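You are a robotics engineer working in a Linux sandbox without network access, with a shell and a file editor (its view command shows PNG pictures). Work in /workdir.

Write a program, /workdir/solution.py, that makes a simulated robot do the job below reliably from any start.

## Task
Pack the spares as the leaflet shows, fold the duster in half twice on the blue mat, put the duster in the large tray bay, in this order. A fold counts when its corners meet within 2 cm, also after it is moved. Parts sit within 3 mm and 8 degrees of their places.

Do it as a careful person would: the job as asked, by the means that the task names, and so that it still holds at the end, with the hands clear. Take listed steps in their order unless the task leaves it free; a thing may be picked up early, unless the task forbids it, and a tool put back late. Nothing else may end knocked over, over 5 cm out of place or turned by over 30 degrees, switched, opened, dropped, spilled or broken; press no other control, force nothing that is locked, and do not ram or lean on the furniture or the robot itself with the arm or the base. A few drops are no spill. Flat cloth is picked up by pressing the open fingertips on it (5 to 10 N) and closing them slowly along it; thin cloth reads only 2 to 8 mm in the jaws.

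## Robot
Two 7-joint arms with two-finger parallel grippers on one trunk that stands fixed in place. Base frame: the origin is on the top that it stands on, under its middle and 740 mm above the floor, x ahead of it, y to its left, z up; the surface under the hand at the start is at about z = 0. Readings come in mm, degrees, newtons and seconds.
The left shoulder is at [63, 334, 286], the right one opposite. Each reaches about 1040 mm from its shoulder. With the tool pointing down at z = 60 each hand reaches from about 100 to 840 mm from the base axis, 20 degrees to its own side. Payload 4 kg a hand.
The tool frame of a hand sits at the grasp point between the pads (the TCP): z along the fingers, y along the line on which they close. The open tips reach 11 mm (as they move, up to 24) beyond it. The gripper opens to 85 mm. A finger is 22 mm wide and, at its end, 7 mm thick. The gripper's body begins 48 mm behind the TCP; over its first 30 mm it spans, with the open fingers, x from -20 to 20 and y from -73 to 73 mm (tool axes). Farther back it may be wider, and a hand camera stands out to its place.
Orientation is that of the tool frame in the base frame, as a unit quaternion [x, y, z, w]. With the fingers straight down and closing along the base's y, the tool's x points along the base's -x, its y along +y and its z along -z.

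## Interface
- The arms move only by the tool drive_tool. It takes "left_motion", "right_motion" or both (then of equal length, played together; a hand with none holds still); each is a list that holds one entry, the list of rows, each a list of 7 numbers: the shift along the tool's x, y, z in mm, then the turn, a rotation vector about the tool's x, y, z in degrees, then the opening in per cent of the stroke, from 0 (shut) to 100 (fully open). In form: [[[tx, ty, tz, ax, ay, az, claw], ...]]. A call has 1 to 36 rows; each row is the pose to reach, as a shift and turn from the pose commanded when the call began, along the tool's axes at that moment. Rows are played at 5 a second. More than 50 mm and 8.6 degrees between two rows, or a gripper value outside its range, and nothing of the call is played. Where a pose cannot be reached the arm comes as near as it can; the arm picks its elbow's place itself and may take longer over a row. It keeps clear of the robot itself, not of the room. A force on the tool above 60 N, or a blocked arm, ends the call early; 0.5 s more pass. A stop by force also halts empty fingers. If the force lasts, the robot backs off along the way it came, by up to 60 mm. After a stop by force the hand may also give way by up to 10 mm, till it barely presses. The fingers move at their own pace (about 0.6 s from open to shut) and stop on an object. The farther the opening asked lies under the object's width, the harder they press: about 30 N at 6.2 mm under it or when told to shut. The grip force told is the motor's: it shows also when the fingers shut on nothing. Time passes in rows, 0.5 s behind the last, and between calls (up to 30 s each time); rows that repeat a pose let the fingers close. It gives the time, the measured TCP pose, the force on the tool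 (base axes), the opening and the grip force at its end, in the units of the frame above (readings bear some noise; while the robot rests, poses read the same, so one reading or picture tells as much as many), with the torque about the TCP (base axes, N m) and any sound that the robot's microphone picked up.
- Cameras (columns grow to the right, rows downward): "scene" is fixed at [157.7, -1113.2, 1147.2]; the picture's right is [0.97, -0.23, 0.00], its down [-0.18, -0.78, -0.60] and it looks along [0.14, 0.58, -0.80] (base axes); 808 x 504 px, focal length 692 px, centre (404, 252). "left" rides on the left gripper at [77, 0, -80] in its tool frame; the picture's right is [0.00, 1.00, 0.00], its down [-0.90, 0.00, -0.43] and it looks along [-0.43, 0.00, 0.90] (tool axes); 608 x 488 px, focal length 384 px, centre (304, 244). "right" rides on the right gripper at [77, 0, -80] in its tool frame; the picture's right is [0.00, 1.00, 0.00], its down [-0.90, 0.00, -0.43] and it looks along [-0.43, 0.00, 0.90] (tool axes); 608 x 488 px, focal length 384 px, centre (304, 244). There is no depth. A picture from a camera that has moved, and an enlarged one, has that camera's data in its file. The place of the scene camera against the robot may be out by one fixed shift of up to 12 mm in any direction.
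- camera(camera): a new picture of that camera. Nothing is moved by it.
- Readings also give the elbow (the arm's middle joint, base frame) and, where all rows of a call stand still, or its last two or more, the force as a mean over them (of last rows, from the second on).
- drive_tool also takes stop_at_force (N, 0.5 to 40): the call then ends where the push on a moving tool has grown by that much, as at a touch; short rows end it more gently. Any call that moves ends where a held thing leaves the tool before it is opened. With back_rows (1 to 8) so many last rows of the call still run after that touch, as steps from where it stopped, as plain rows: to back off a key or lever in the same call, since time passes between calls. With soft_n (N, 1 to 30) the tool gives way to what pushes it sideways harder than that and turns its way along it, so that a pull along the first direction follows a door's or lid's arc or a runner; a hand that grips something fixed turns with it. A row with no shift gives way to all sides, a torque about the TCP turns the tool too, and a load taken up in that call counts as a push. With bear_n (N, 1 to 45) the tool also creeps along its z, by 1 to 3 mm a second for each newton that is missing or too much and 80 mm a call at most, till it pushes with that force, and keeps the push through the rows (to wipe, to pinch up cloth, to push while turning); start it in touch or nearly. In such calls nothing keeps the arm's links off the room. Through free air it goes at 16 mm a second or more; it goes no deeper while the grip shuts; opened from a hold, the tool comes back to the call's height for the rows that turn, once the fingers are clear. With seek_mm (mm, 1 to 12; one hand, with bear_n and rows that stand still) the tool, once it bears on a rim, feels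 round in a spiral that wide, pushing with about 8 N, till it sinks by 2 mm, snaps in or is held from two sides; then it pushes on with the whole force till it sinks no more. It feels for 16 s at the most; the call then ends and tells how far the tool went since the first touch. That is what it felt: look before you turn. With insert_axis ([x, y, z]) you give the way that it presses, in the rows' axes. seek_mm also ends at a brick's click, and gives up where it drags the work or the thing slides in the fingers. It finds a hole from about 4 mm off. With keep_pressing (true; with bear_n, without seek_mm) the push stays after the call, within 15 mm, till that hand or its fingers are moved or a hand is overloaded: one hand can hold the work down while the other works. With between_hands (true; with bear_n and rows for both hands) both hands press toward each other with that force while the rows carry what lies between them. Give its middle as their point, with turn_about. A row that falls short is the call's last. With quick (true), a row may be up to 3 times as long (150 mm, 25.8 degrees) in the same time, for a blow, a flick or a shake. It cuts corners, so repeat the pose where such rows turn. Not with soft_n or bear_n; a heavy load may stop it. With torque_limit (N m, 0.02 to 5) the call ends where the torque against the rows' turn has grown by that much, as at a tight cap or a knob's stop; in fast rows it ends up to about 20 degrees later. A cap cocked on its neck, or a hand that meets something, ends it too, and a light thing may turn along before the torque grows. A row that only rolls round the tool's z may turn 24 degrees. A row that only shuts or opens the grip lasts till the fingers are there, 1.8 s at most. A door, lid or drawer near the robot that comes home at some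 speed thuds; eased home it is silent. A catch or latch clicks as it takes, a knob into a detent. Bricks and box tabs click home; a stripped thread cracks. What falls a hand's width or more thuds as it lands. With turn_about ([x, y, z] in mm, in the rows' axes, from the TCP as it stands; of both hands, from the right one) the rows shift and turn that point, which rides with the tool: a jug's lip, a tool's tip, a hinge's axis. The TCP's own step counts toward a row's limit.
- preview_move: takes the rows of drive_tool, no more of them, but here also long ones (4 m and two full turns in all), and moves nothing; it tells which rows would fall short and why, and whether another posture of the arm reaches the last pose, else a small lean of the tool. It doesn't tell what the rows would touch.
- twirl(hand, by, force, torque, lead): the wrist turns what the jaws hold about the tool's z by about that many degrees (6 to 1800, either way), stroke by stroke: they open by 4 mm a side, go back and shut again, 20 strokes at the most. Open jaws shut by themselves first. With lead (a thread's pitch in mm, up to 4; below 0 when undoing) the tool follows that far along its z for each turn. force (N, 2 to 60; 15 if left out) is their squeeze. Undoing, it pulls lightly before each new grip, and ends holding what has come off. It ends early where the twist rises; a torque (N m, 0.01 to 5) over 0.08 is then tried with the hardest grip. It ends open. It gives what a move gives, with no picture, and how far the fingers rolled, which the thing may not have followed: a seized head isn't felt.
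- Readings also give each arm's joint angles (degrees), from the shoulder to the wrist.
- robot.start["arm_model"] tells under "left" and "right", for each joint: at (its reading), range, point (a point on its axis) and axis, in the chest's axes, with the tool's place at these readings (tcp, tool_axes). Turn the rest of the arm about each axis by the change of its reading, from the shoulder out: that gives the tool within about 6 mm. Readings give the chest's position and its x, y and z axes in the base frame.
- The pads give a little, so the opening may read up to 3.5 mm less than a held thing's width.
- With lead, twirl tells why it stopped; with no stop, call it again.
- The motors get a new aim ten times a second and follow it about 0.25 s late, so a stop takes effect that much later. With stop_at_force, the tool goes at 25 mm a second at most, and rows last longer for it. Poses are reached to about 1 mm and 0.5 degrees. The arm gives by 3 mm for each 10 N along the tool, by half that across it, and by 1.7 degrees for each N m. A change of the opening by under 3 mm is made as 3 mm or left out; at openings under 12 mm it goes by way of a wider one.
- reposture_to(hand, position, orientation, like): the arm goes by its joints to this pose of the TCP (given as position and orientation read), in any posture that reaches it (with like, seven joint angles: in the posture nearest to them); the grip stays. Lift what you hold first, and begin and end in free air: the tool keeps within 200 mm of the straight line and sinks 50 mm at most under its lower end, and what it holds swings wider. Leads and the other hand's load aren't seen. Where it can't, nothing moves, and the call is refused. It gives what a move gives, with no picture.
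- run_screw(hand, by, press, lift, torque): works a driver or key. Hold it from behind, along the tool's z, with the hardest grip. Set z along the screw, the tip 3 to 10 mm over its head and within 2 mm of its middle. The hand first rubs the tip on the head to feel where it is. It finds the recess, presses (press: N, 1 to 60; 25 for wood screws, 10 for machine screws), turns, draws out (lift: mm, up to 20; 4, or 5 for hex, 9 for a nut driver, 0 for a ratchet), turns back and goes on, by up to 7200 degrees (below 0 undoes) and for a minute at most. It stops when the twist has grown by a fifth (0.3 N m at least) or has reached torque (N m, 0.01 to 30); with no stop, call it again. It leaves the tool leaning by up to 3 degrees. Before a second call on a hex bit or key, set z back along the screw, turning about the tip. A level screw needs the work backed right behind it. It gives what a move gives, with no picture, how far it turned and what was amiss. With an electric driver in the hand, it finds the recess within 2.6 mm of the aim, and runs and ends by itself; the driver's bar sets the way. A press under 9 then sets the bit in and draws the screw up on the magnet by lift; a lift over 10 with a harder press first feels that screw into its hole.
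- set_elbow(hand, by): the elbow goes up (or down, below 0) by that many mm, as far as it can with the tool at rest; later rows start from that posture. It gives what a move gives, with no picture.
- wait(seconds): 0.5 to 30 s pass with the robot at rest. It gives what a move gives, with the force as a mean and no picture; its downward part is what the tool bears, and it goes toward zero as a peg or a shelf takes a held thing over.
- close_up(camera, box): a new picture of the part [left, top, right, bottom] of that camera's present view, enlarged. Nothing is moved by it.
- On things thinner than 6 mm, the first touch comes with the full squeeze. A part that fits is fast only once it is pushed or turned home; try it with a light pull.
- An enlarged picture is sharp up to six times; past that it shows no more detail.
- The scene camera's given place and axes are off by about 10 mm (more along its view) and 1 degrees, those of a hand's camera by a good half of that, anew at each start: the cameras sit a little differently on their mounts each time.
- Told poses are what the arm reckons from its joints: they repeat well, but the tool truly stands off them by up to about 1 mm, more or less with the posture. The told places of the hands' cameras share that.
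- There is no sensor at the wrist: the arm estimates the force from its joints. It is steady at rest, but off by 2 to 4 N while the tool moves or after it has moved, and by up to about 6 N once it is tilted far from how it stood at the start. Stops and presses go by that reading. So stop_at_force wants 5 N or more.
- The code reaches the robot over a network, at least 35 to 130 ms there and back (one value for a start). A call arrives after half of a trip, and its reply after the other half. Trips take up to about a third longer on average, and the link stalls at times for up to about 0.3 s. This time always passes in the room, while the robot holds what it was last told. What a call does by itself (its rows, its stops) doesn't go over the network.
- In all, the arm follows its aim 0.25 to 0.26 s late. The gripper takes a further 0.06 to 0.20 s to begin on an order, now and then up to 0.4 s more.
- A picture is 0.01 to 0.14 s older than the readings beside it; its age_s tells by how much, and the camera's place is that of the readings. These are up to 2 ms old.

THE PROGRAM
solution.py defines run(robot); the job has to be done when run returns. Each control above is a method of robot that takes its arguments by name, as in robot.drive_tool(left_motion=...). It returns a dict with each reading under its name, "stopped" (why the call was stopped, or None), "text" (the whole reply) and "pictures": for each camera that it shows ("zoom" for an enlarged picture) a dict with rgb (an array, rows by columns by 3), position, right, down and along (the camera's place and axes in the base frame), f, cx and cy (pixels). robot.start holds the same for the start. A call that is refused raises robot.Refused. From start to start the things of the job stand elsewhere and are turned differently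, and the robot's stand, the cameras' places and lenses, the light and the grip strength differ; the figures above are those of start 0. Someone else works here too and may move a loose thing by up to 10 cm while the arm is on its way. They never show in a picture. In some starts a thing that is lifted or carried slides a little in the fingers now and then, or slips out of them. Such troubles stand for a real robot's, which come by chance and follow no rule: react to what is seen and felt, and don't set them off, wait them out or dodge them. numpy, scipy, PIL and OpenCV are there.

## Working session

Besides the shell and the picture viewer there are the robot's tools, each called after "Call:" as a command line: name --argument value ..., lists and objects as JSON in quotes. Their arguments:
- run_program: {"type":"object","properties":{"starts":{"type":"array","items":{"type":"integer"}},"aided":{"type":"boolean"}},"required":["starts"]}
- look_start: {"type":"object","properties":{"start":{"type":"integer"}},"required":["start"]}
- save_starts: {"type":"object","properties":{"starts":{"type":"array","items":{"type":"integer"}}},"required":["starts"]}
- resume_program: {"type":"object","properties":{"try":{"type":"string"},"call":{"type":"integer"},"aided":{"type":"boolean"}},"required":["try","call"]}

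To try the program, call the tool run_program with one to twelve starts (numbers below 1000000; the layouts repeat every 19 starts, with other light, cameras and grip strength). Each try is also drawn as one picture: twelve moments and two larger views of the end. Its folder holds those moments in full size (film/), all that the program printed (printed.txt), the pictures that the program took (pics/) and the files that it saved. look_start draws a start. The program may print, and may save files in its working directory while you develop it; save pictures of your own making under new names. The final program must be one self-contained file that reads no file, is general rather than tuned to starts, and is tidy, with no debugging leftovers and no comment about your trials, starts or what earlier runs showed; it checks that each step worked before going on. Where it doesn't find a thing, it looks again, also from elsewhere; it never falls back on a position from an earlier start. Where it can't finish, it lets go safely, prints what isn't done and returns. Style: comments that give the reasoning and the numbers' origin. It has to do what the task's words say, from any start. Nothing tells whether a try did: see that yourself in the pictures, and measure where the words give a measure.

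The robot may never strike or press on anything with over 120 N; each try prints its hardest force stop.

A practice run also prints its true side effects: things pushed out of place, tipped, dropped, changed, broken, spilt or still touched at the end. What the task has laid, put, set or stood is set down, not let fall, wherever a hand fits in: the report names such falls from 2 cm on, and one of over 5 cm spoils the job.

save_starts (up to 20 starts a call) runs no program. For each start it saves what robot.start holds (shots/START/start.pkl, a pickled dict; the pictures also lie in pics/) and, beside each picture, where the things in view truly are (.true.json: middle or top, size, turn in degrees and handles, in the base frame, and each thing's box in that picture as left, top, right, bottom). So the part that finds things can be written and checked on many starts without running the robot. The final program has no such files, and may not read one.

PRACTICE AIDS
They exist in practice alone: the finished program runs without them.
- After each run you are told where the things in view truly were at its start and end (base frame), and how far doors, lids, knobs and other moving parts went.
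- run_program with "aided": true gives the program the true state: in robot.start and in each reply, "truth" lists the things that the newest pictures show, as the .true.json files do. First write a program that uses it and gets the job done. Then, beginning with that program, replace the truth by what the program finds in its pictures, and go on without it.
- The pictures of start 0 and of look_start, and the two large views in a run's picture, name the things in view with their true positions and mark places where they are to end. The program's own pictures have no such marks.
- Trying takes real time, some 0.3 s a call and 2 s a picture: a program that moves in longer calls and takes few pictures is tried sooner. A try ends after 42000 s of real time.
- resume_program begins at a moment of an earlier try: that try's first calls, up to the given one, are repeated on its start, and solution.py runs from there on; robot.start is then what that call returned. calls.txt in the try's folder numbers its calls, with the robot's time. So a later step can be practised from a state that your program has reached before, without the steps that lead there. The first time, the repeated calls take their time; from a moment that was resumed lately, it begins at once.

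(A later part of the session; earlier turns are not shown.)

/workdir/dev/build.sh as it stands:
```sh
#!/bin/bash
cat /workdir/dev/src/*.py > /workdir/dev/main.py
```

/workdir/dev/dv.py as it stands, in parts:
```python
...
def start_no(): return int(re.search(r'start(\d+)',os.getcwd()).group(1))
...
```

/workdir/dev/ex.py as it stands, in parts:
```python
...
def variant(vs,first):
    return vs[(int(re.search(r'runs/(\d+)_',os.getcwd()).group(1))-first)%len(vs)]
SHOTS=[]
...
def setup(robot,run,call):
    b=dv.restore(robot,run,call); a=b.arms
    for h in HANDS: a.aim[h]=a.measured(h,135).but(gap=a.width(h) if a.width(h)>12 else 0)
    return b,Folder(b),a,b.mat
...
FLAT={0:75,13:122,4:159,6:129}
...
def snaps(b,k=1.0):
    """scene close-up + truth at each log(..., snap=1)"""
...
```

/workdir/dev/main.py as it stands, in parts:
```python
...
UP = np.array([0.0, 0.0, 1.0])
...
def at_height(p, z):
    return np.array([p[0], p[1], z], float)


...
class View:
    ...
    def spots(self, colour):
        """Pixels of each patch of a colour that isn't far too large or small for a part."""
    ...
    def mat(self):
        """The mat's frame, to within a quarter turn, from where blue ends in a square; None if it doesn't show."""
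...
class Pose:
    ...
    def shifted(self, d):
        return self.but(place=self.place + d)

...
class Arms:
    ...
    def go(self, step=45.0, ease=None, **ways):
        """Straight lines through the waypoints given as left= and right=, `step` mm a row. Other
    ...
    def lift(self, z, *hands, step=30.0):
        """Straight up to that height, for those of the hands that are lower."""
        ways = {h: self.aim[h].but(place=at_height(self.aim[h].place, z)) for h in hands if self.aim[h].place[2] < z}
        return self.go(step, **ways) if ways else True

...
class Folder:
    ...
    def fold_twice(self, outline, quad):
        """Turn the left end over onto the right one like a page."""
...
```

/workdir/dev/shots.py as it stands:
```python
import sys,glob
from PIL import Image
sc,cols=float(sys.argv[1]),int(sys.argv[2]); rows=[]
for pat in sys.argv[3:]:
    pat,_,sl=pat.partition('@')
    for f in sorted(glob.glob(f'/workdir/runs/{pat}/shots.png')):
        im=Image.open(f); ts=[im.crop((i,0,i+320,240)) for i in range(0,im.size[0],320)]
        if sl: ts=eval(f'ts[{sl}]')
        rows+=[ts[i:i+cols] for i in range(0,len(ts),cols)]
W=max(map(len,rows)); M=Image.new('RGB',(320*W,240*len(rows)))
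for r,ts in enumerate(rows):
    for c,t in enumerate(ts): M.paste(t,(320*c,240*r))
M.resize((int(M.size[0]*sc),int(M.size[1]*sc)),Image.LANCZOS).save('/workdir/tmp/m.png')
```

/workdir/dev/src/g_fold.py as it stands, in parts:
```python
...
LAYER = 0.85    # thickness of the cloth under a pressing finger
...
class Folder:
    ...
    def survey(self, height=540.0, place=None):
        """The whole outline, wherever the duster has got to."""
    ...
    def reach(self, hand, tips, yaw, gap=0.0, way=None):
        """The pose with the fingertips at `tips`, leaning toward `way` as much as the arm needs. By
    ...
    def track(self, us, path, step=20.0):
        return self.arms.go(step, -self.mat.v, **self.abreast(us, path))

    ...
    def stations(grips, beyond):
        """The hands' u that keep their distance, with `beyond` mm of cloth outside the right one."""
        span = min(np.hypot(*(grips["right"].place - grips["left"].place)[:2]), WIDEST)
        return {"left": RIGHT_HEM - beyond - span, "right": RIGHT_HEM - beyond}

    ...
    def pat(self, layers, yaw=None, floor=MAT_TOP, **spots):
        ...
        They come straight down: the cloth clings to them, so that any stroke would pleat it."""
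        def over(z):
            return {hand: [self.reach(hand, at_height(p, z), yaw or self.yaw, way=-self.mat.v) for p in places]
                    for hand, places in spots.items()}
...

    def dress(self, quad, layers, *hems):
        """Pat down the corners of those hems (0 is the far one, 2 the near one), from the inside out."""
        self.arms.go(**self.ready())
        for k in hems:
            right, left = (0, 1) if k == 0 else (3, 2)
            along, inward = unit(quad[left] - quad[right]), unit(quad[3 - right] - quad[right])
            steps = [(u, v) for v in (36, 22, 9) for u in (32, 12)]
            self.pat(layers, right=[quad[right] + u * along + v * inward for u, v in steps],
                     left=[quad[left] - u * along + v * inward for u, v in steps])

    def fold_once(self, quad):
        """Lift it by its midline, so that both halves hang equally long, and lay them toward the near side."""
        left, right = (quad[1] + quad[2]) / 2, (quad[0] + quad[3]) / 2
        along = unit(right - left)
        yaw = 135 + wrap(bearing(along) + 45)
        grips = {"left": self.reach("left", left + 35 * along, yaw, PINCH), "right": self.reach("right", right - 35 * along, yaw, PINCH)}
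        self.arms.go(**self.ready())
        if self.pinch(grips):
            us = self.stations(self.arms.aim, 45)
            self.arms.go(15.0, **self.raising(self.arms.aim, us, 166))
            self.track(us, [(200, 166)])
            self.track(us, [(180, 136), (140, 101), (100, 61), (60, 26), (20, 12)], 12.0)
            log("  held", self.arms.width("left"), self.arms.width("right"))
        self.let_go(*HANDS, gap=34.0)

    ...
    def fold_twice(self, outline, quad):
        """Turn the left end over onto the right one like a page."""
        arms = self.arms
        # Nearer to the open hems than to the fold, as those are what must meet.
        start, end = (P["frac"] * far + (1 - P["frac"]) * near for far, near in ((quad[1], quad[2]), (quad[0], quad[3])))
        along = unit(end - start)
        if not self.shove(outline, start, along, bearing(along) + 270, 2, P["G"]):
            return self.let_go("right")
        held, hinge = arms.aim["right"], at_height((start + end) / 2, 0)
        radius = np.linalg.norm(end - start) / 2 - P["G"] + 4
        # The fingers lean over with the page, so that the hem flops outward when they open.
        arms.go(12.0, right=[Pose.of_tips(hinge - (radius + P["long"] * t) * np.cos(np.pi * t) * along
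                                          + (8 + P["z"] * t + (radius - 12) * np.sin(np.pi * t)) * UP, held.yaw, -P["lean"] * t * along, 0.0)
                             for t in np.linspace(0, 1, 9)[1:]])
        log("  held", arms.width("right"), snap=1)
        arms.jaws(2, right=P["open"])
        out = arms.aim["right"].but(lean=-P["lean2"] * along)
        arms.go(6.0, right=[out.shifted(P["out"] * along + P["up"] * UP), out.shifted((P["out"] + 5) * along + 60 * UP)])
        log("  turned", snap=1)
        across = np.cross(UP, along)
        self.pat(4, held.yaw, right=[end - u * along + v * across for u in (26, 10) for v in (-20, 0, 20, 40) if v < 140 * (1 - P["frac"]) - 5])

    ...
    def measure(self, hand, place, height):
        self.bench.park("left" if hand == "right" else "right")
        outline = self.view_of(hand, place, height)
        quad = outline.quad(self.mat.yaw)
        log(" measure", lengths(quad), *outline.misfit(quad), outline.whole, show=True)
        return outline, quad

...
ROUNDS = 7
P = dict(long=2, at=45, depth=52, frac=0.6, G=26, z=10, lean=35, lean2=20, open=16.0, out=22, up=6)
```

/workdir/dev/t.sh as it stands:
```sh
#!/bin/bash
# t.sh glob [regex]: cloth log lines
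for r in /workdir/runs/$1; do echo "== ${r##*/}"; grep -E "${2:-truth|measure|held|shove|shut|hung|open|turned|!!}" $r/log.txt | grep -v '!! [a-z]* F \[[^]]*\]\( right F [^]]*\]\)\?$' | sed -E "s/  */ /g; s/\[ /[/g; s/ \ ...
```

Call:
resume_program --try "067_start13" --call 159 --aided true

```text
start 13: the program ran to its end; ended at 454 s after 21 calls; force stops 0; side effects: none; picture: runs/070_start13/film.png
truly, at the start (base frame, mm): spares tray middle [354.0, -403.0, 12.0], turned -45.0 degrees; red wire nozzle middle [559.0, -437.0, 23.0], turned -19.0 degrees; yellow wire nozzle middle [373.0, -596.0, 23.0], turned -33.0 degrees; green wire nozzle middle [507.0, -633.0, 23.0], turned -28.0 degrees; spare sensor middle [578.0, -351.0, 23.0], turned -45.0 degrees; oil dropper middle [514.0, -552.0, 37.0], turned -20.0 degrees; grease pot middle [398.0, -645.0, 16.0], turned -48.0 degrees; test wire spool middle [493.0, -475.0, 17.0], turned -36.0 degrees; fuse pack middle [449.0, -601.0, 16.0], turned -58.0 degrees; duster middle [148.0, -157.0, 23.0], its own corners [[51.0, -182.0, 16.0], [137.0, -205.0, 5.0], [158.0, -205.0, 18.0], [185.0, -83.0, 4.0]], 24% lying open; blue mat top [124.0, -166.0, 3.0], turned -45.0 degrees; large tray bay top [309.0, -448.0, 4.0], turned -45.0 degrees; leaflet middle [603.0, -146.0, 133.0], turned -39.0 degrees
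truly, at the end (base frame, mm): spares tray middle [354.0, -403.0, 12.0], turned -45.0 degrees; red wire nozzle middle [559.0, -437.0, 23.0], turned -19.0 degrees; yellow wire nozzle middle [373.0, -596.0, 23.0], turned -33.0 degrees; green wire nozzle middle [507.0, -633.0, 23.0], turned -28.0 degrees; spare sensor middle [578.0, -351.0, 23.0], turned -45.0 degrees; oil dropper middle [514.0, -552.0, 37.0], turned -20.0 degrees; grease pot middle [398.0, -645.0, 16.0], turned -48.0 degrees; test wire spool middle [493.0, -475.0, 17.0], turned -36.0 degrees; fuse pack middle [449.0, -601.0, 16.0], turned -58.0 degrees; duster middle [245.0, -175.0, 10.0], its own corners [[331.0, -173.0, 6.0], [327.0, -159.0, 5.0], [333.0, -237.0, 9.0], [329.0, -160.0, 16.0]], 27% lying open; blue mat top [124.0, -166.0, 3.0], turned -45.0 degrees; large tray bay top [309.0, -448.0, 4.0], turned -45.0 degrees; leaflet middle [604.0, -145.0, 133.0], turned -40.0 degrees
```

Call:
resume_program --try "067_start13" --call 159 --aided true

```text
start 13: the program ran to its end; ended at 450 s after 21 calls; force stops 0; side effects: none; picture: runs/071_start13/film.png
truly, at the start (base frame, mm): spares tray middle [354.0, -403.0, 12.0], turned -45.0 degrees; red wire nozzle middle [559.0, -437.0, 23.0], turned -19.0 degrees; yellow wire nozzle middle [373.0, -596.0, 23.0], turned -33.0 degrees; green wire nozzle middle [507.0, -633.0, 23.0], turned -28.0 degrees; spare sensor middle [578.0, -351.0, 23.0], turned -45.0 degrees; oil dropper middle [514.0, -552.0, 37.0], turned -20.0 degrees; grease pot middle [398.0, -645.0, 16.0], turned -48.0 degrees; test wire spool middle [493.0, -475.0, 17.0], turned -36.0 degrees; fuse pack middle [449.0, -601.0, 16.0], turned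 -58.0 degrees; duster middle [148.0, -157.0, 23.0], its own corners [[51.0, -182.0, 16.0], [137.0, -205.0, 5.0], [158.0, -205.0, 18.0], [185.0, -83.0, 4.0]], 24% lying open; blue mat top [124.0, -166.0, 3.0], turned -45.0 degrees; large tray bay top [309.0, -448.0, 4.0], turned -45.0 degrees; leaflet middle [603.0, -146.0, 133.0], turned -39.0 degrees
truly, at the end (base frame, mm): spares tray middle [354.0, -403.0, 12.0], turned -45.0 degrees; red wire nozzle middle [559.0, -437.0, 23.0], turned -19.0 degrees; yellow wire nozzle middle [373.0, -596.0, 23.0], turned -33.0 degrees; green wire nozzle middle [507.0, -633.0, 23.0], turned -28.0 degrees; spare sensor middle [578.0, -351.0, 23.0], turned -45.0 degrees; oil dropper middle [514.0, -552.0, 37.0], turned -20.0 degrees; grease pot middle [398.0, -645.0, 16.0], turned -48.0 degrees; test wire spool middle [493.0, -475.0, 17.0], turned -36.0 degrees; fuse pack middle [449.0, -601.0, 16.0], turned -58.0 degrees; duster middle [241.0, -154.0, 11.0], its own corners [[332.0, -173.0, 5.0], [329.0, -162.0, 5.0], [341.0, -204.0, 25.0], [245.0, -28.0, 7.0]], 32% lying open; blue mat top [124.0, -166.0, 3.0], turned -45.0 degrees; large tray bay top [309.0, -448.0, 4.0], turned -45.0 degrees; leaflet middle [604.0, -145.0, 133.0], turned -40.0 degrees
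```

Call:
resume_program --try "067_start13" --call 159 --aided true

```text
start 13: the program ran to its end; ended at 453 s after 21 calls; force stops 0; side effects: none; picture: runs/072_start13/film.png
truly, at the start (base frame, mm): spares tray middle [354.0, -403.0, 12.0], turned -45.0 degrees; red wire nozzle middle [559.0, -437.0, 23.0], turned -19.0 degrees; yellow wire nozzle middle [373.0, -596.0, 23.0], turned -33.0 degrees; green wire nozzle middle [507.0, -633.0, 23.0], turned -28.0 degrees; spare sensor middle [578.0, -351.0, 23.0], turned -45.0 degrees; oil dropper middle [514.0, -552.0, 37.0], turned -20.0 degrees; grease pot middle [398.0, -645.0, 16.0], turned -48.0 degrees; test wire spool middle [493.0, -475.0, 17.0], turned -36.0 degrees; fuse pack middle [449.0, -601.0, 16.0], turned -58.0 degrees; duster middle [148.0, -157.0, 23.0], its own corners [[51.0, -182.0, 16.0], [137.0, -205.0, 5.0], [158.0, -205.0, 18.0], [185.0, -83.0, 4.0]], 24% lying open; blue mat top [124.0, -166.0, 3.0], turned -45.0 degrees; large tray bay top [309.0, -448.0, 4.0], turned -45.0 degrees; leaflet middle [603.0, -146.0, 133.0], turned -39.0 degrees
truly, at the end (base frame, mm): spares tray middle [354.0, -403.0, 12.0], turned -45.0 degrees; red wire nozzle middle [559.0, -437.0, 23.0], turned -19.0 degrees; yellow wire nozzle middle [373.0, -596.0, 23.0], turned -33.0 degrees; green wire nozzle middle [507.0, -633.0, 23.0], turned -28.0 degrees; spare sensor middle [578.0, -351.0, 23.0], turned -45.0 degrees; oil dropper middle [514.0, -552.0, 37.0], turned -20.0 degrees; grease pot middle [398.0, -645.0, 16.0], turned -48.0 degrees; test wire spool middle [493.0, -475.0, 17.0], turned -36.0 degrees; fuse pack middle [449.0, -601.0, 16.0], turned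 -58.0 degrees; duster middle [240.0, -157.0, 10.0], its own corners [[330.0, -174.0, 7.0], [326.0, -161.0, 6.0], [341.0, -196.0, 9.0], [273.0, -57.0, 7.0]], 32% lying open; blue mat top [124.0, -166.0, 3.0], turned -45.0 degrees; large tray bay top [309.0, -448.0, 4.0], turned -45.0 degrees; leaflet middle [604.0, -145.0, 133.0], turned -40.0 degrees
```

Call:
resume_program --try "067_start13" --call 159 --aided true

```text
start 13: the program ran to its end; ended at 455 s after 21 calls; force stops 0; side effects: none; picture: runs/073_start13/film.png
truly, at the start (base frame, mm): spares tray middle [354.0, -403.0, 12.0], turned -45.0 degrees; red wire nozzle middle [559.0, -437.0, 23.0], turned -19.0 degrees; yellow wire nozzle middle [373.0, -596.0, 23.0], turned -33.0 degrees; green wire nozzle middle [507.0, -633.0, 23.0], turned -28.0 degrees; spare sensor middle [578.0, -351.0, 23.0], turned -45.0 degrees; oil dropper middle [514.0, -552.0, 37.0], turned -20.0 degrees; grease pot middle [398.0, -645.0, 16.0], turned -48.0 degrees; test wire spool middle [493.0, -475.0, 17.0], turned -36.0 degrees; fuse pack middle [449.0, -601.0, 16.0], turned -58.0 degrees; duster middle [148.0, -157.0, 23.0], its own corners [[51.0, -182.0, 16.0], [137.0, -205.0, 5.0], [158.0, -205.0, 18.0], [185.0, -83.0, 4.0]], 24% lying open; blue mat top [124.0, -166.0, 3.0], turned -45.0 degrees; large tray bay top [309.0, -448.0, 4.0], turned -45.0 degrees; leaflet middle [603.0, -146.0, 133.0], turned -39.0 degrees
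truly, at the end (base frame, mm): spares tray middle [354.0, -403.0, 12.0], turned -45.0 degrees; red wire nozzle middle [559.0, -437.0, 23.0], turned -19.0 degrees; yellow wire nozzle middle [373.0, -596.0, 23.0], turned -33.0 degrees; green wire nozzle middle [507.0, -633.0, 23.0], turned -28.0 degrees; spare sensor middle [578.0, -351.0, 23.0], turned -45.0 degrees; oil dropper middle [514.0, -552.0, 37.0], turned -20.0 degrees; grease pot middle [398.0, -645.0, 16.0], turned -48.0 degrees; test wire spool middle [493.0, -475.0, 17.0], turned -36.0 degrees; fuse pack middle [449.0, -601.0, 16.0], turned -58.0 degrees; duster middle [241.0, -172.0, 8.0], its own corners [[332.0, -173.0, 5.0], [328.0, -163.0, 5.0], [338.0, -194.0, 4.0], [324.0, -166.0, 20.0]], 26% lying open; blue mat top [124.0, -166.0, 3.0], turned -45.0 degrees; large tray bay top [309.0, -448.0, 4.0], turned -45.0 degrees; leaflet middle [604.0, -145.0, 133.0], turned -40.0 degrees
```

```bash
cd /workdir && bash dev/t.sh '07[0-3]*' 'held|shove|turned|truth.*0.2|measure \[1|!!'; python3 dev/shots.py 0.9 3 '07[0-3]*'
```

```text
== 070_start13
[166] shoved 0 3.2
[169] held 2 150,141,6 138,148,5 171,113,32 136,136,28 |55
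[172] turned 150,141,6 138,148,5 195,99,15 142,142,20 |76
[180] truth 150,141,6 138,148,5 197,97,9 140,148,16 |78 0.27
[180] measure [165 145 131 130] [23 9 4 4] 23 True
== 071_start13
[166] shoved 0 3.6
[169] held 2 150,141,4 141,147,5 143,135,30 -13,182,7 |169
[172] turned 150,141,5 141,147,5 181,132,22 -13,182,7 |201
== 072_start13
[166] shoved 0 2.8
[169] held 2 150,139,8 139,145,7 162,128,30 24,182,6 |149
[172] turned 150,139,7 139,145,7 170,134,10 27,182,7 |151
== 073_start13
[165] !! right hand out of reach, approached as far as the arm can: row 6 (row 6: the arm would meet the robot's body; short by 6 mm and 0 degrees)
[166] !! right hand out of reach, approached as far as the arm can: row 1 (row 1: the arm would meet the robot's body; short by 0 mm and 0 degrees)
[166] shoved 0 32.5
[167] !! right elbow [340.0, -637.1, 218]
[169] held 2 150,141,6 142,145,6 156,118,36 139,136,22 |43
[170] !! right elbow [339.8, -636.9, 219]
[172] turned 150,141,5 142,145,5 171,127,4 142,138,20 |35
[180] truth 151,141,5 141,146,5 170,131,4 140,141,20 |35 0.26
[180] measure [162 141 135 136] [16 3 3 3] 14 True
```

View /workdir/tmp/m.png

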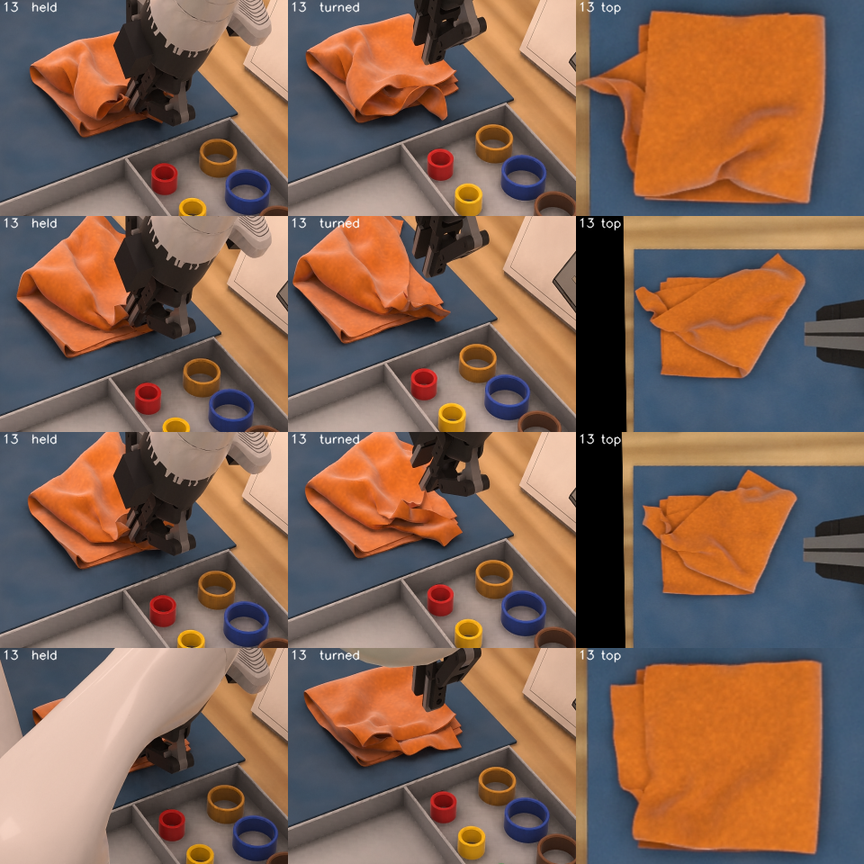

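```bash
cd /workdir
python3 - <<'E'
s=open('dev/src/g_fold.py').read()
i=s.index('        def over(z):'); j=s.index('    def dress(')
s=s[:i]+'''        def poses(hand, place):
            lean = np.radians(np.linalg.norm(self.reach(hand, at_height(place, floor), yaw or self.yaw, way=-self.mat.v).lean))
            touch = floor + LAYER * layers + 7 * np.sin(lean)   # leaning, they touch with an edge
            # The last rows are short so as not to strike; 3 mm is what the arm gives at 10 N.
            return [self.reach(hand, at_height(place, touch + z), yaw or self.yaw, way=-self.mat.v) for z in (22, 8, 2, -3, -3, 22)]
        rows = {hand: [pose for place in places for pose in poses(hand, place)] for hand, places in spots.items()}
        self.arms.go(**{hand: rows[hand][0].shifted(40 * UP) for hand in spots})
        self.arms.go(30.0, -self.mat.v, **rows)
        self.arms.lift(110, *spots)

'''+s[j:]
s=s.replace('''            us = self.stations(self.arms.aim, 45)
''','''            us = self.stations(self.arms.aim, 25)
''')
s=s.replace('''            self.track(us, [(200, 166)])
            self.track(us, [(180, 136), (140, 101), (100, 61), (60, 26), (20, 12)], 12.0)''','''            self.track(us, [(205, 166)])
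            self.track(us, [(190, 136), (153, 101), (115, 61), (75, 26), (35, 12)], 12.0)''')
s=s.replace('''(8 + P["z"] * t + (radius - 12) * np.sin(np.pi * t)) * UP''','''(8 + P["z"] * t + P["arc"] * np.sin(np.pi * t)) * UP''')
s=s.replace('frac=0.6, G=26,','frac=0.6, G=34, arc=35,')
open('dev/src/g_fold.py','w').write(s)
E
bash dev/build.sh
sed -i 's/s\/\\.\[0-9\]\* \/ \/g; /s\/([0-9][0-9])\\.[0-9]* \/\\1 \/g; /' dev/t.sh; cat dev/t.sh | tail -1 | cut -c150-
cat > solution.py <<'E'
import sys; sys.path.insert(0,'/workdir/dev')
from ex import *
def run(robot):
    s=dv.start_no(); b,F,a,mat=setup(robot,f'047_start{s}',FLAT[s]); dv.QUIET=True; snaps(b)
    quad=F.survey().quad(mat.yaw)
    F.dress(quad, 1, 2, 0)
    F.fold_once(F.measure("left", quad.mean(axis=0), 540)[1])
    F.dress(F.measure("left", mat(35, 85), 430)[1], 2, 0)
    F.measure("left", mat(35, 85), 430)
E
```

```text
 \[[^]]*\]\( right F [^]]*\]\)\?$' | sed -E "s/  */ /g; s/\[ /[/g; s/ \]/]/g; s/([0-9][0-9])\.[0-9]* /\1 /g; s/\.[0-9]*\]/]/g" | cut -c1-${3:-150}; done
```

Call:
resume_program --try "047_start0" --call 75 --aided true

```text
start 0: the program ran to its end; ended at 252 s after 37 calls; force stops 0; side effects: none; picture: runs/074_start0/film.png
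truly, at the start (base frame, mm): spares tray middle [389.0, -438.0, 12.0], turned -45.0 degrees; red wire nozzle middle [608.0, -462.0, 23.0], turned -26.0 degrees; yellow wire nozzle middle [434.0, -600.0, 23.0], turned -18.0 degrees; green wire nozzle middle [576.0, -572.0, 23.0], turned -57.0 degrees; spare sensor middle [660.0, -409.0, 23.0], turned -68.0 degrees; oil dropper middle [600.0, -630.0, 37.0], turned -82.0 degrees; grease pot middle [521.0, -691.0, 16.0], turned -14.0 degrees; test wire spool middle [541.0, -516.0, 17.0], turned -57.0 degrees; fuse pack middle [497.0, -552.0, 16.0], turned -34.0 degrees; duster middle [184.0, -192.0, 23.0], its own corners [[86.0, -217.0, 16.0], [173.0, -241.0, 5.0], [193.0, -240.0, 18.0], [220.0, -118.0, 4.0]], 24% lying open; blue mat top [159.0, -202.0, 3.0], turned -45.0 degrees; large tray bay top [344.0, -483.0, 4.0], turned -45.0 degrees; leaflet middle [567.0, -94.0, 133.0], turned -63.0 degrees
truly, at the end (base frame, mm): spares tray middle [389.0, -438.0, 12.0], turned -45.0 degrees; red wire nozzle middle [608.0, -462.0, 23.0], turned -26.0 degrees; yellow wire nozzle middle [434.0, -600.0, 23.0], turned -18.0 degrees; green wire nozzle middle [576.0, -572.0, 23.0], turned -57.0 degrees; spare sensor middle [660.0, -409.0, 23.0], turned -68.0 degrees; oil dropper middle [600.0, -630.0, 37.0], turned -82.0 degrees; grease pot middle [521.0, -691.0, 16.0], turned -14.0 degrees; test wire spool middle [541.0, -516.0, 17.0], turned -57.0 degrees; fuse pack middle [497.0, -552.0, 16.0], turned -34.0 degrees; duster middle [249.0, -163.0, 6.0], its own corners [[384.0, -227.0, 5.0], [380.0, -212.0, 11.0], [198.0, -20.0, 6.0], [198.0, -23.0, 4.0]], 50% lying open; blue mat top [159.0, -202.0, 3.0], turned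 -45.0 degrees; large tray bay top [344.0, -483.0, 4.0], turned -45.0 degrees; leaflet middle [567.0, -94.0, 133.0], turned -63.0 degrees
```

Call:
resume_program --try "047_start4" --call 159 --aided true

```text
start 4: the program ran to its end; ended at 479 s after 39 calls; force stops 0; side effects: none; picture: runs/075_start4/film.png
truly, at the start (base frame, mm): spares tray middle [354.0, -403.0, 12.0], turned -45.0 degrees; red wire nozzle middle [575.0, -557.0, 23.0], turned -39.0 degrees; yellow wire nozzle middle [421.0, -592.0, 23.0], turned -28.0 degrees; green wire nozzle middle [384.0, -618.0, 23.0], turned -31.0 degrees; spare sensor middle [600.0, -439.0, 23.0], turned -41.0 degrees; oil dropper middle [596.0, -509.0, 37.0], turned -61.0 degrees; grease pot middle [436.0, -653.0, 16.0], turned -18.0 degrees; test wire spool middle [504.0, -490.0, 17.0], turned -46.0 degrees; fuse pack middle [447.0, -523.0, 16.0], turned -40.0 degrees; duster middle [148.0, -157.0, 23.0], its own corners [[51.0, -182.0, 16.0], [137.0, -205.0, 5.0], [158.0, -205.0, 18.0], [185.0, -83.0, 4.0]], 24% lying open; blue mat top [124.0, -166.0, 3.0], turned -45.0 degrees; large tray bay top [309.0, -448.0, 4.0], turned -45.0 degrees; leaflet middle [580.0, -166.0, 133.0], turned -54.0 degrees
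truly, at the end (base frame, mm): spares tray middle [354.0, -403.0, 12.0], turned -45.0 degrees; red wire nozzle middle [575.0, -557.0, 23.0], turned -39.0 degrees; yellow wire nozzle middle [421.0, -592.0, 23.0], turned -28.0 degrees; green wire nozzle middle [384.0, -618.0, 23.0], turned -31.0 degrees; spare sensor middle [600.0, -439.0, 23.0], turned -41.0 degrees; oil dropper middle [596.0, -509.0, 37.0], turned -61.0 degrees; grease pot middle [436.0, -653.0, 16.0], turned -18.0 degrees; test wire spool middle [504.0, -490.0, 17.0], turned -46.0 degrees; fuse pack middle [447.0, -523.0, 16.0], turned -40.0 degrees; duster middle [214.0, -127.0, 7.0], its own corners [[352.0, -197.0, 4.0], [352.0, -178.0, 8.0], [161.0, 20.0, 12.0], [170.0, 9.0, 4.0]], 50% lying open; blue mat top [124.0, -166.0, 3.0], turned -45.0 degrees; large tray bay top [309.0, -448.0, 4.0], turned -45.0 degrees; leaflet middle [580.0, -166.0, 133.0], turned -54.0 degrees
```

Call:
resume_program --try "047_start6" --call 129 --aided true

```text
start 6: the program ran to its end; ended at 399 s after 39 calls; force stops 0; side effects: none; picture: runs/076_start6/film.png
truly, at the start (base frame, mm): spares tray middle [389.0, -438.0, 12.0], turned -45.0 degrees; red wire nozzle middle [615.0, -474.0, 23.0], turned -31.0 degrees; yellow wire nozzle middle [413.0, -666.0, 23.0], turned -77.0 degrees; green wire nozzle middle [561.0, -465.0, 23.0], turned -75.0 degrees; spare sensor middle [615.0, -416.0, 23.0], turned -34.0 degrees; oil dropper middle [577.0, -654.0, 37.0], turned -20.0 degrees; grease pot middle [475.0, -701.0, 16.0], turned -46.0 degrees; test wire spool middle [552.0, -525.0, 17.0], turned -35.0 degrees; fuse pack middle [452.0, -638.0, 16.0], turned -69.0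 degrees; duster middle [184.0, -192.0, 23.0], its own corners [[86.0, -217.0, 16.0], [173.0, -241.0, 5.0], [193.0, -240.0, 18.0], [220.0, -118.0, 4.0]], 24% lying open; blue mat top [159.0, -201.0, 3.0], turned -45.0 degrees; large tray bay top [344.0, -483.0, 4.0], turned -45.0 degrees; leaflet middle [606.0, -135.0, 133.0], turned -55.0 degrees
truly, at the end (base frame, mm): spares tray middle [389.0, -438.0, 12.0], turned -45.0 degrees; red wire nozzle middle [615.0, -474.0, 23.0], turned -31.0 degrees; yellow wire nozzle middle [413.0, -666.0, 23.0], turned -77.0 degrees; green wire nozzle middle [561.0, -465.0, 23.0], turned -75.0 degrees; spare sensor middle [615.0, -416.0, 23.0], turned -34.0 degrees; oil dropper middle [577.0, -654.0, 37.0], turned -20.0 degrees; grease pot middle [475.0, -701.0, 16.0], turned -46.0 degrees; test wire spool middle [552.0, -525.0, 17.0], turned -35.0 degrees; fuse pack middle [452.0, -638.0, 16.0], turned -69.0 degrees; duster middle [251.0, -161.0, 6.0], its own corners [[197.0, -20.0, 4.0], [201.0, -22.0, 5.0], [392.0, -217.0, 4.0], [387.0, -208.0, 10.0]], 50% lying open; blue mat top [159.0, -201.0, 3.0], turned -45.0 degrees; large tray bay top [344.0, -483.0, 4.0], turned -45.0 degrees; leaflet middle [606.0, -135.0, 133.0], turned -55.0 degrees
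```

```bash
cd /workdir && bash dev/t.sh '07[4-6]*'; python3 dev/shots.py 0.8 3 '07[4-6]*'
```

```text
== 074_start0
[77] truth 173,-71,4 157,193,10 -94,198,8 -97,-71,14 |379 0.96
[80] !! left hand out of reach, approached as far as the arm can: row 26 (row 26: the arm would meet the robot's body; short by 6.0 mm and 0.0 degrees
[80] !! short ('r', [-13.0, 14.0, -1]) ('l', [14.0, -10.0, 0])
[81] !! left hand out of reach, approached as far as the arm can: row 1 (row 1: the arm would meet the other arm; short by 10 mm and 0.0 degrees)
[81] !! short ('r', [0.0, 0.0, -40]) ('l', [-0.0, 0.0, -50])
[88] truth 173,-71,4 157,193,10 -95,199,6 -98,-72,9 |380 0.97
[88] measure [263 275 272 273] [5.6 3. 7. 2] 6.07 True
[99] held 2 2.5
[104] truth 176,143,4 163,147,12 -100,159,6 -99,155,4 |276 0.5
[104] measure [277 140 272 133] [12 7. 0.3 2] 8.52 True
[112] truth 177,142,5 163,150,11 -101,157,6 -99,155,4 |278 0.5
[112] measure [279 139 273 134] [13 6.3 0.4 1] 9.02 True
== 075_start4
[162] truth 178,-56,5 163,214,12 -101,204,15 -78,-46,18 |381 0.93
[174] truth 178,-56,4 166,217,3 -103,213,9 -87,-48,15 |389 0.95
[174] measure [269 265 263 276] [0.8 1.6 4.5 4] 6.78 True
[185] held 1.9 1.9
[190] truth 180,140,4 167,154,13 -108,156,14 -93,157,4 |289 0.49
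[190] measure [291 138 271 131] [14 6.7 0.5 3] 11 False
[198] truth 180,140,4 167,154,8 -108,159,12 -94,157,4 |289 0.5
[198] measure [292 138 270 133] [17 5.1 1.1 3] 12 True
== 076_start6
[132] truth -107,200,3 -99,-68,4 148,-73,7 152,195,6 |373 0.92
[144] truth -111,198,3 -101,-78,5 158,-72,7 152,195,6 |381 0.95
[144] measure [268 279 265 260] [4.2 8.4 2.9 1] 6.14 True
[155] held 2 2
[160] truth -99,156,9 -94,156,10 176,153,4 169,155,9 |275 0.5
[160] measure [272 139 268 131] [3.1 8.7 0.6 0] 6.33 False
[168] truth -100,156,4 -96,157,5 177,154,4 167,157,10 |277 0.5
[168] measure [274 140 269 129] [2.9 9.6 1.3 0] 6.36 False
```

View /workdir/tmp/m.png

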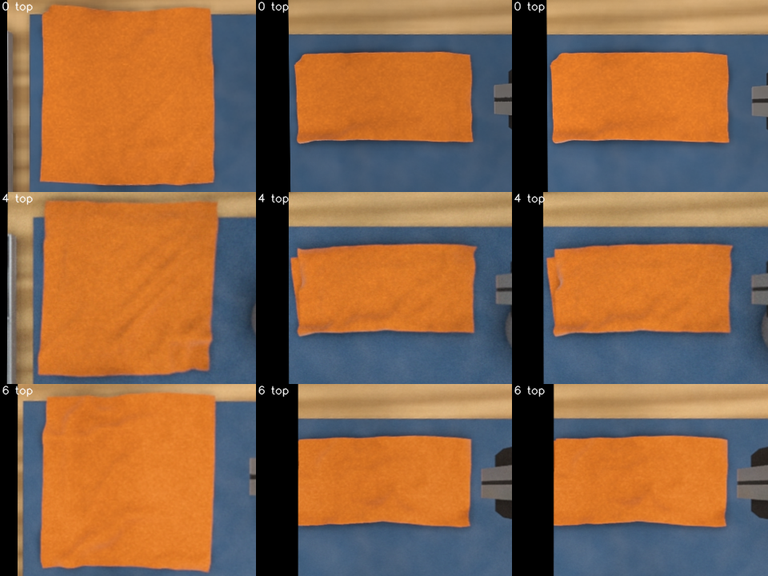

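```bash
cd /workdir
cat > solution.py <<'E'
import sys; sys.path.insert(0,'/workdir/dev')
from ex import *
def run(robot):
    main.P.update(variant([dict(arc=30),dict(arc=55),dict(arc=30,frac=.72)],77))
    b,F,a,mat=setup(robot,'076_start6',168); dv.QUIET=True; snaps(b)
    o,q=F.measure('left',mat(45,85),450); SHOTS.clear()
    F.fold_twice(o,q); F.measure('left',mat(100,85),330)
E
```

```text
(no output)
```

Call:
resume_program --try "076_start6" --call 168 --aided true

```text
start 6: the program ran to its end; ended at 446 s after 21 calls; force stops 0; side effects: none; picture: runs/077_start6/film.png
truly, at the start (base frame, mm): spares tray middle [389.0, -438.0, 12.0], turned -45.0 degrees; red wire nozzle middle [615.0, -474.0, 23.0], turned -31.0 degrees; yellow wire nozzle middle [413.0, -666.0, 23.0], turned -77.0 degrees; green wire nozzle middle [561.0, -465.0, 23.0], turned -75.0 degrees; spare sensor middle [615.0, -416.0, 23.0], turned -34.0 degrees; oil dropper middle [577.0, -654.0, 37.0], turned -20.0 degrees; grease pot middle [475.0, -701.0, 16.0], turned -46.0 degrees; test wire spool middle [552.0, -525.0, 17.0], turned -35.0 degrees; fuse pack middle [452.0, -638.0, 16.0], turned -69.0 degrees; duster middle [184.0, -192.0, 23.0], its own corners [[86.0, -217.0, 16.0], [173.0, -241.0, 5.0], [193.0, -240.0, 18.0], [220.0, -118.0, 4.0]], 24% lying open; blue mat top [159.0, -201.0, 3.0], turned -45.0 degrees; large tray bay top [344.0, -483.0, 4.0], turned -45.0 degrees; leaflet middle [606.0, -135.0, 133.0], turned -55.0 degrees
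truly, at the end (base frame, mm): spares tray middle [389.0, -438.0, 12.0], turned -45.0 degrees; red wire nozzle middle [615.0, -474.0, 23.0], turned -31.0 degrees; yellow wire nozzle middle [413.0, -666.0, 23.0], turned -77.0 degrees; green wire nozzle middle [561.0, -465.0, 23.0], turned -75.0 degrees; spare sensor middle [615.0, -416.0, 23.0], turned -34.0 degrees; oil dropper middle [577.0, -654.0, 37.0], turned -20.0 degrees; grease pot middle [475.0, -701.0, 16.0], turned -46.0 degrees; test wire spool middle [552.0, -525.0, 17.0], turned -35.0 degrees; fuse pack middle [452.0, -638.0, 16.0], turned -69.0 degrees; duster middle [302.0, -212.0, 8.0], its own corners [[392.0, -216.0, 20.0], [384.0, -212.0, 13.0], [392.0, -217.0, 4.0], [390.0, -211.0, 6.0]], 26% lying open; blue mat top [159.0, -201.0, 3.0], turned -45.0 degrees; large tray bay top [344.0, -483.0, 4.0], turned -45.0 degrees; leaflet middle [606.0, -135.0, 133.0], turned -55.0 degrees
```

Call:
resume_program --try "076_start6" --call 168 --aided true

```text
start 6: the program ran to its end; ended at 451 s after 21 calls; force stops 0; side effects: none; picture: runs/078_start6/film.png
truly, at the start (base frame, mm): spares tray middle [389.0, -438.0, 12.0], turned -45.0 degrees; red wire nozzle middle [615.0, -474.0, 23.0], turned -31.0 degrees; yellow wire nozzle middle [413.0, -666.0, 23.0], turned -77.0 degrees; green wire nozzle middle [561.0, -465.0, 23.0], turned -75.0 degrees; spare sensor middle [615.0, -416.0, 23.0], turned -34.0 degrees; oil dropper middle [577.0, -654.0, 37.0], turned -20.0 degrees; grease pot middle [475.0, -701.0, 16.0], turned -46.0 degrees; test wire spool middle [552.0, -525.0, 17.0], turned -35.0 degrees; fuse pack middle [452.0, -638.0, 16.0], turned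 -69.0 degrees; duster middle [184.0, -192.0, 23.0], its own corners [[86.0, -217.0, 16.0], [173.0, -241.0, 5.0], [193.0, -240.0, 18.0], [220.0, -118.0, 4.0]], 24% lying open; blue mat top [159.0, -201.0, 3.0], turned -45.0 degrees; large tray bay top [344.0, -483.0, 4.0], turned -45.0 degrees; leaflet middle [606.0, -135.0, 133.0], turned -55.0 degrees
truly, at the end (base frame, mm): spares tray middle [389.0, -438.0, 12.0], turned -45.0 degrees; red wire nozzle middle [615.0, -474.0, 23.0], turned -31.0 degrees; yellow wire nozzle middle [413.0, -666.0, 23.0], turned -77.0 degrees; green wire nozzle middle [561.0, -465.0, 23.0], turned -75.0 degrees; spare sensor middle [615.0, -416.0, 23.0], turned -34.0 degrees; oil dropper middle [577.0, -654.0, 37.0], turned -20.0 degrees; grease pot middle [475.0, -701.0, 16.0], turned -46.0 degrees; test wire spool middle [552.0, -525.0, 17.0], turned -35.0 degrees; fuse pack middle [452.0, -638.0, 16.0], turned -69.0 degrees; duster middle [303.0, -214.0, 9.0], its own corners [[389.0, -225.0, 23.0], [387.0, -218.0, 11.0], [392.0, -217.0, 4.0], [388.0, -206.0, 7.0]], 26% lying open; blue mat top [159.0, -201.0, 3.0], turned -45.0 degrees; large tray bay top [344.0, -483.0, 4.0], turned -45.0 degrees; leaflet middle [606.0, -135.0, 133.0], turned -55.0 degrees
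```

Call:
resume_program --try "076_start6" --call 168 --aided true

```text
start 6: the program ran to its end; ended at 444 s after 21 calls; force stops 0; side effects: none; picture: runs/079_start6/film.png
truly, at the start (base frame, mm): spares tray middle [389.0, -438.0, 12.0], turned -45.0 degrees; red wire nozzle middle [615.0, -474.0, 23.0], turned -31.0 degrees; yellow wire nozzle middle [413.0, -666.0, 23.0], turned -77.0 degrees; green wire nozzle middle [561.0, -465.0, 23.0], turned -75.0 degrees; spare sensor middle [615.0, -416.0, 23.0], turned -34.0 degrees; oil dropper middle [577.0, -654.0, 37.0], turned -20.0 degrees; grease pot middle [475.0, -701.0, 16.0], turned -46.0 degrees; test wire spool middle [552.0, -525.0, 17.0], turned -35.0 degrees; fuse pack middle [452.0, -638.0, 16.0], turned -69.0 degrees; duster middle [184.0, -192.0, 23.0], its own corners [[86.0, -217.0, 16.0], [173.0, -241.0, 5.0], [193.0, -240.0, 18.0], [220.0, -118.0, 4.0]], 24% lying open; blue mat top [159.0, -201.0, 3.0], turned -45.0 degrees; large tray bay top [344.0, -483.0, 4.0], turned -45.0 degrees; leaflet middle [606.0, -135.0, 133.0], turned -55.0 degrees
truly, at the end (base frame, mm): spares tray middle [389.0, -438.0, 12.0], turned -45.0 degrees; red wire nozzle middle [615.0, -474.0, 23.0], turned -31.0 degrees; yellow wire nozzle middle [413.0, -666.0, 23.0], turned -77.0 degrees; green wire nozzle middle [561.0, -465.0, 23.0], turned -75.0 degrees; spare sensor middle [615.0, -416.0, 23.0], turned -34.0 degrees; oil dropper middle [577.0, -654.0, 37.0], turned -20.0 degrees; grease pot middle [475.0, -701.0, 16.0], turned -46.0 degrees; test wire spool middle [552.0, -525.0, 17.0], turned -35.0 degrees; fuse pack middle [452.0, -638.0, 16.0], turned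 -69.0 degrees; duster middle [289.0, -190.0, 10.0], its own corners [[385.0, -218.0, 19.0], [256.0, -85.0, 6.0], [392.0, -217.0, 4.0], [391.0, -212.0, 7.0]], 33% lying open; blue mat top [159.0, -201.0, 3.0], turned -45.0 degrees; large tray bay top [344.0, -483.0, 4.0], turned -45.0 degrees; leaflet middle [606.0, -135.0, 133.0], turned -55.0 degrees
```

```bash
cd /workdir && bash dev/t.sh '07[7-9]*' 'held|shove|turned|truth.*0.2|measure \[1|!!'; python3 dev/shots.py 0.9 3 '07[7-9]*'
```

```text
== 077_start6
[175] shoved 0.76 7.1
[178] held 4.1 150,150,34 147,137,33 177,154,4 171,155,11 |45
[181] turned 171,155,22 164,147,20 177,154,4 171,155,6 |22
[189] truth 176,155,20 168,152,13 177,154,4 172,157,6 |16 0.26
[189] measure [139 140 137 139] [3.8 4.7 2.9 4] 3.22 True
== 078_start6
[175] shoved 0.76 3.7
[178] held 2.4 146,147,22 148,122,39 177,154,4 164,158,8 |55
[181] turned 161,150,15 171,141,19 177,154,4 166,158,7 |22
[189] truth 181,146,23 174,150,11 177,154,4 167,159,7 |25 0.26
[189] measure [141 143 140 137] [9. 4.2 1.1 11] 10 True
== 079_start6
[175] shoved 0.76 9.9
[178] held 9.9 147,152,17 -12,151,6 177,154,4 168,156,9 |190
[181] turned 158,149,21 -12,151,6 177,154,4 173,157,7 |190
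```

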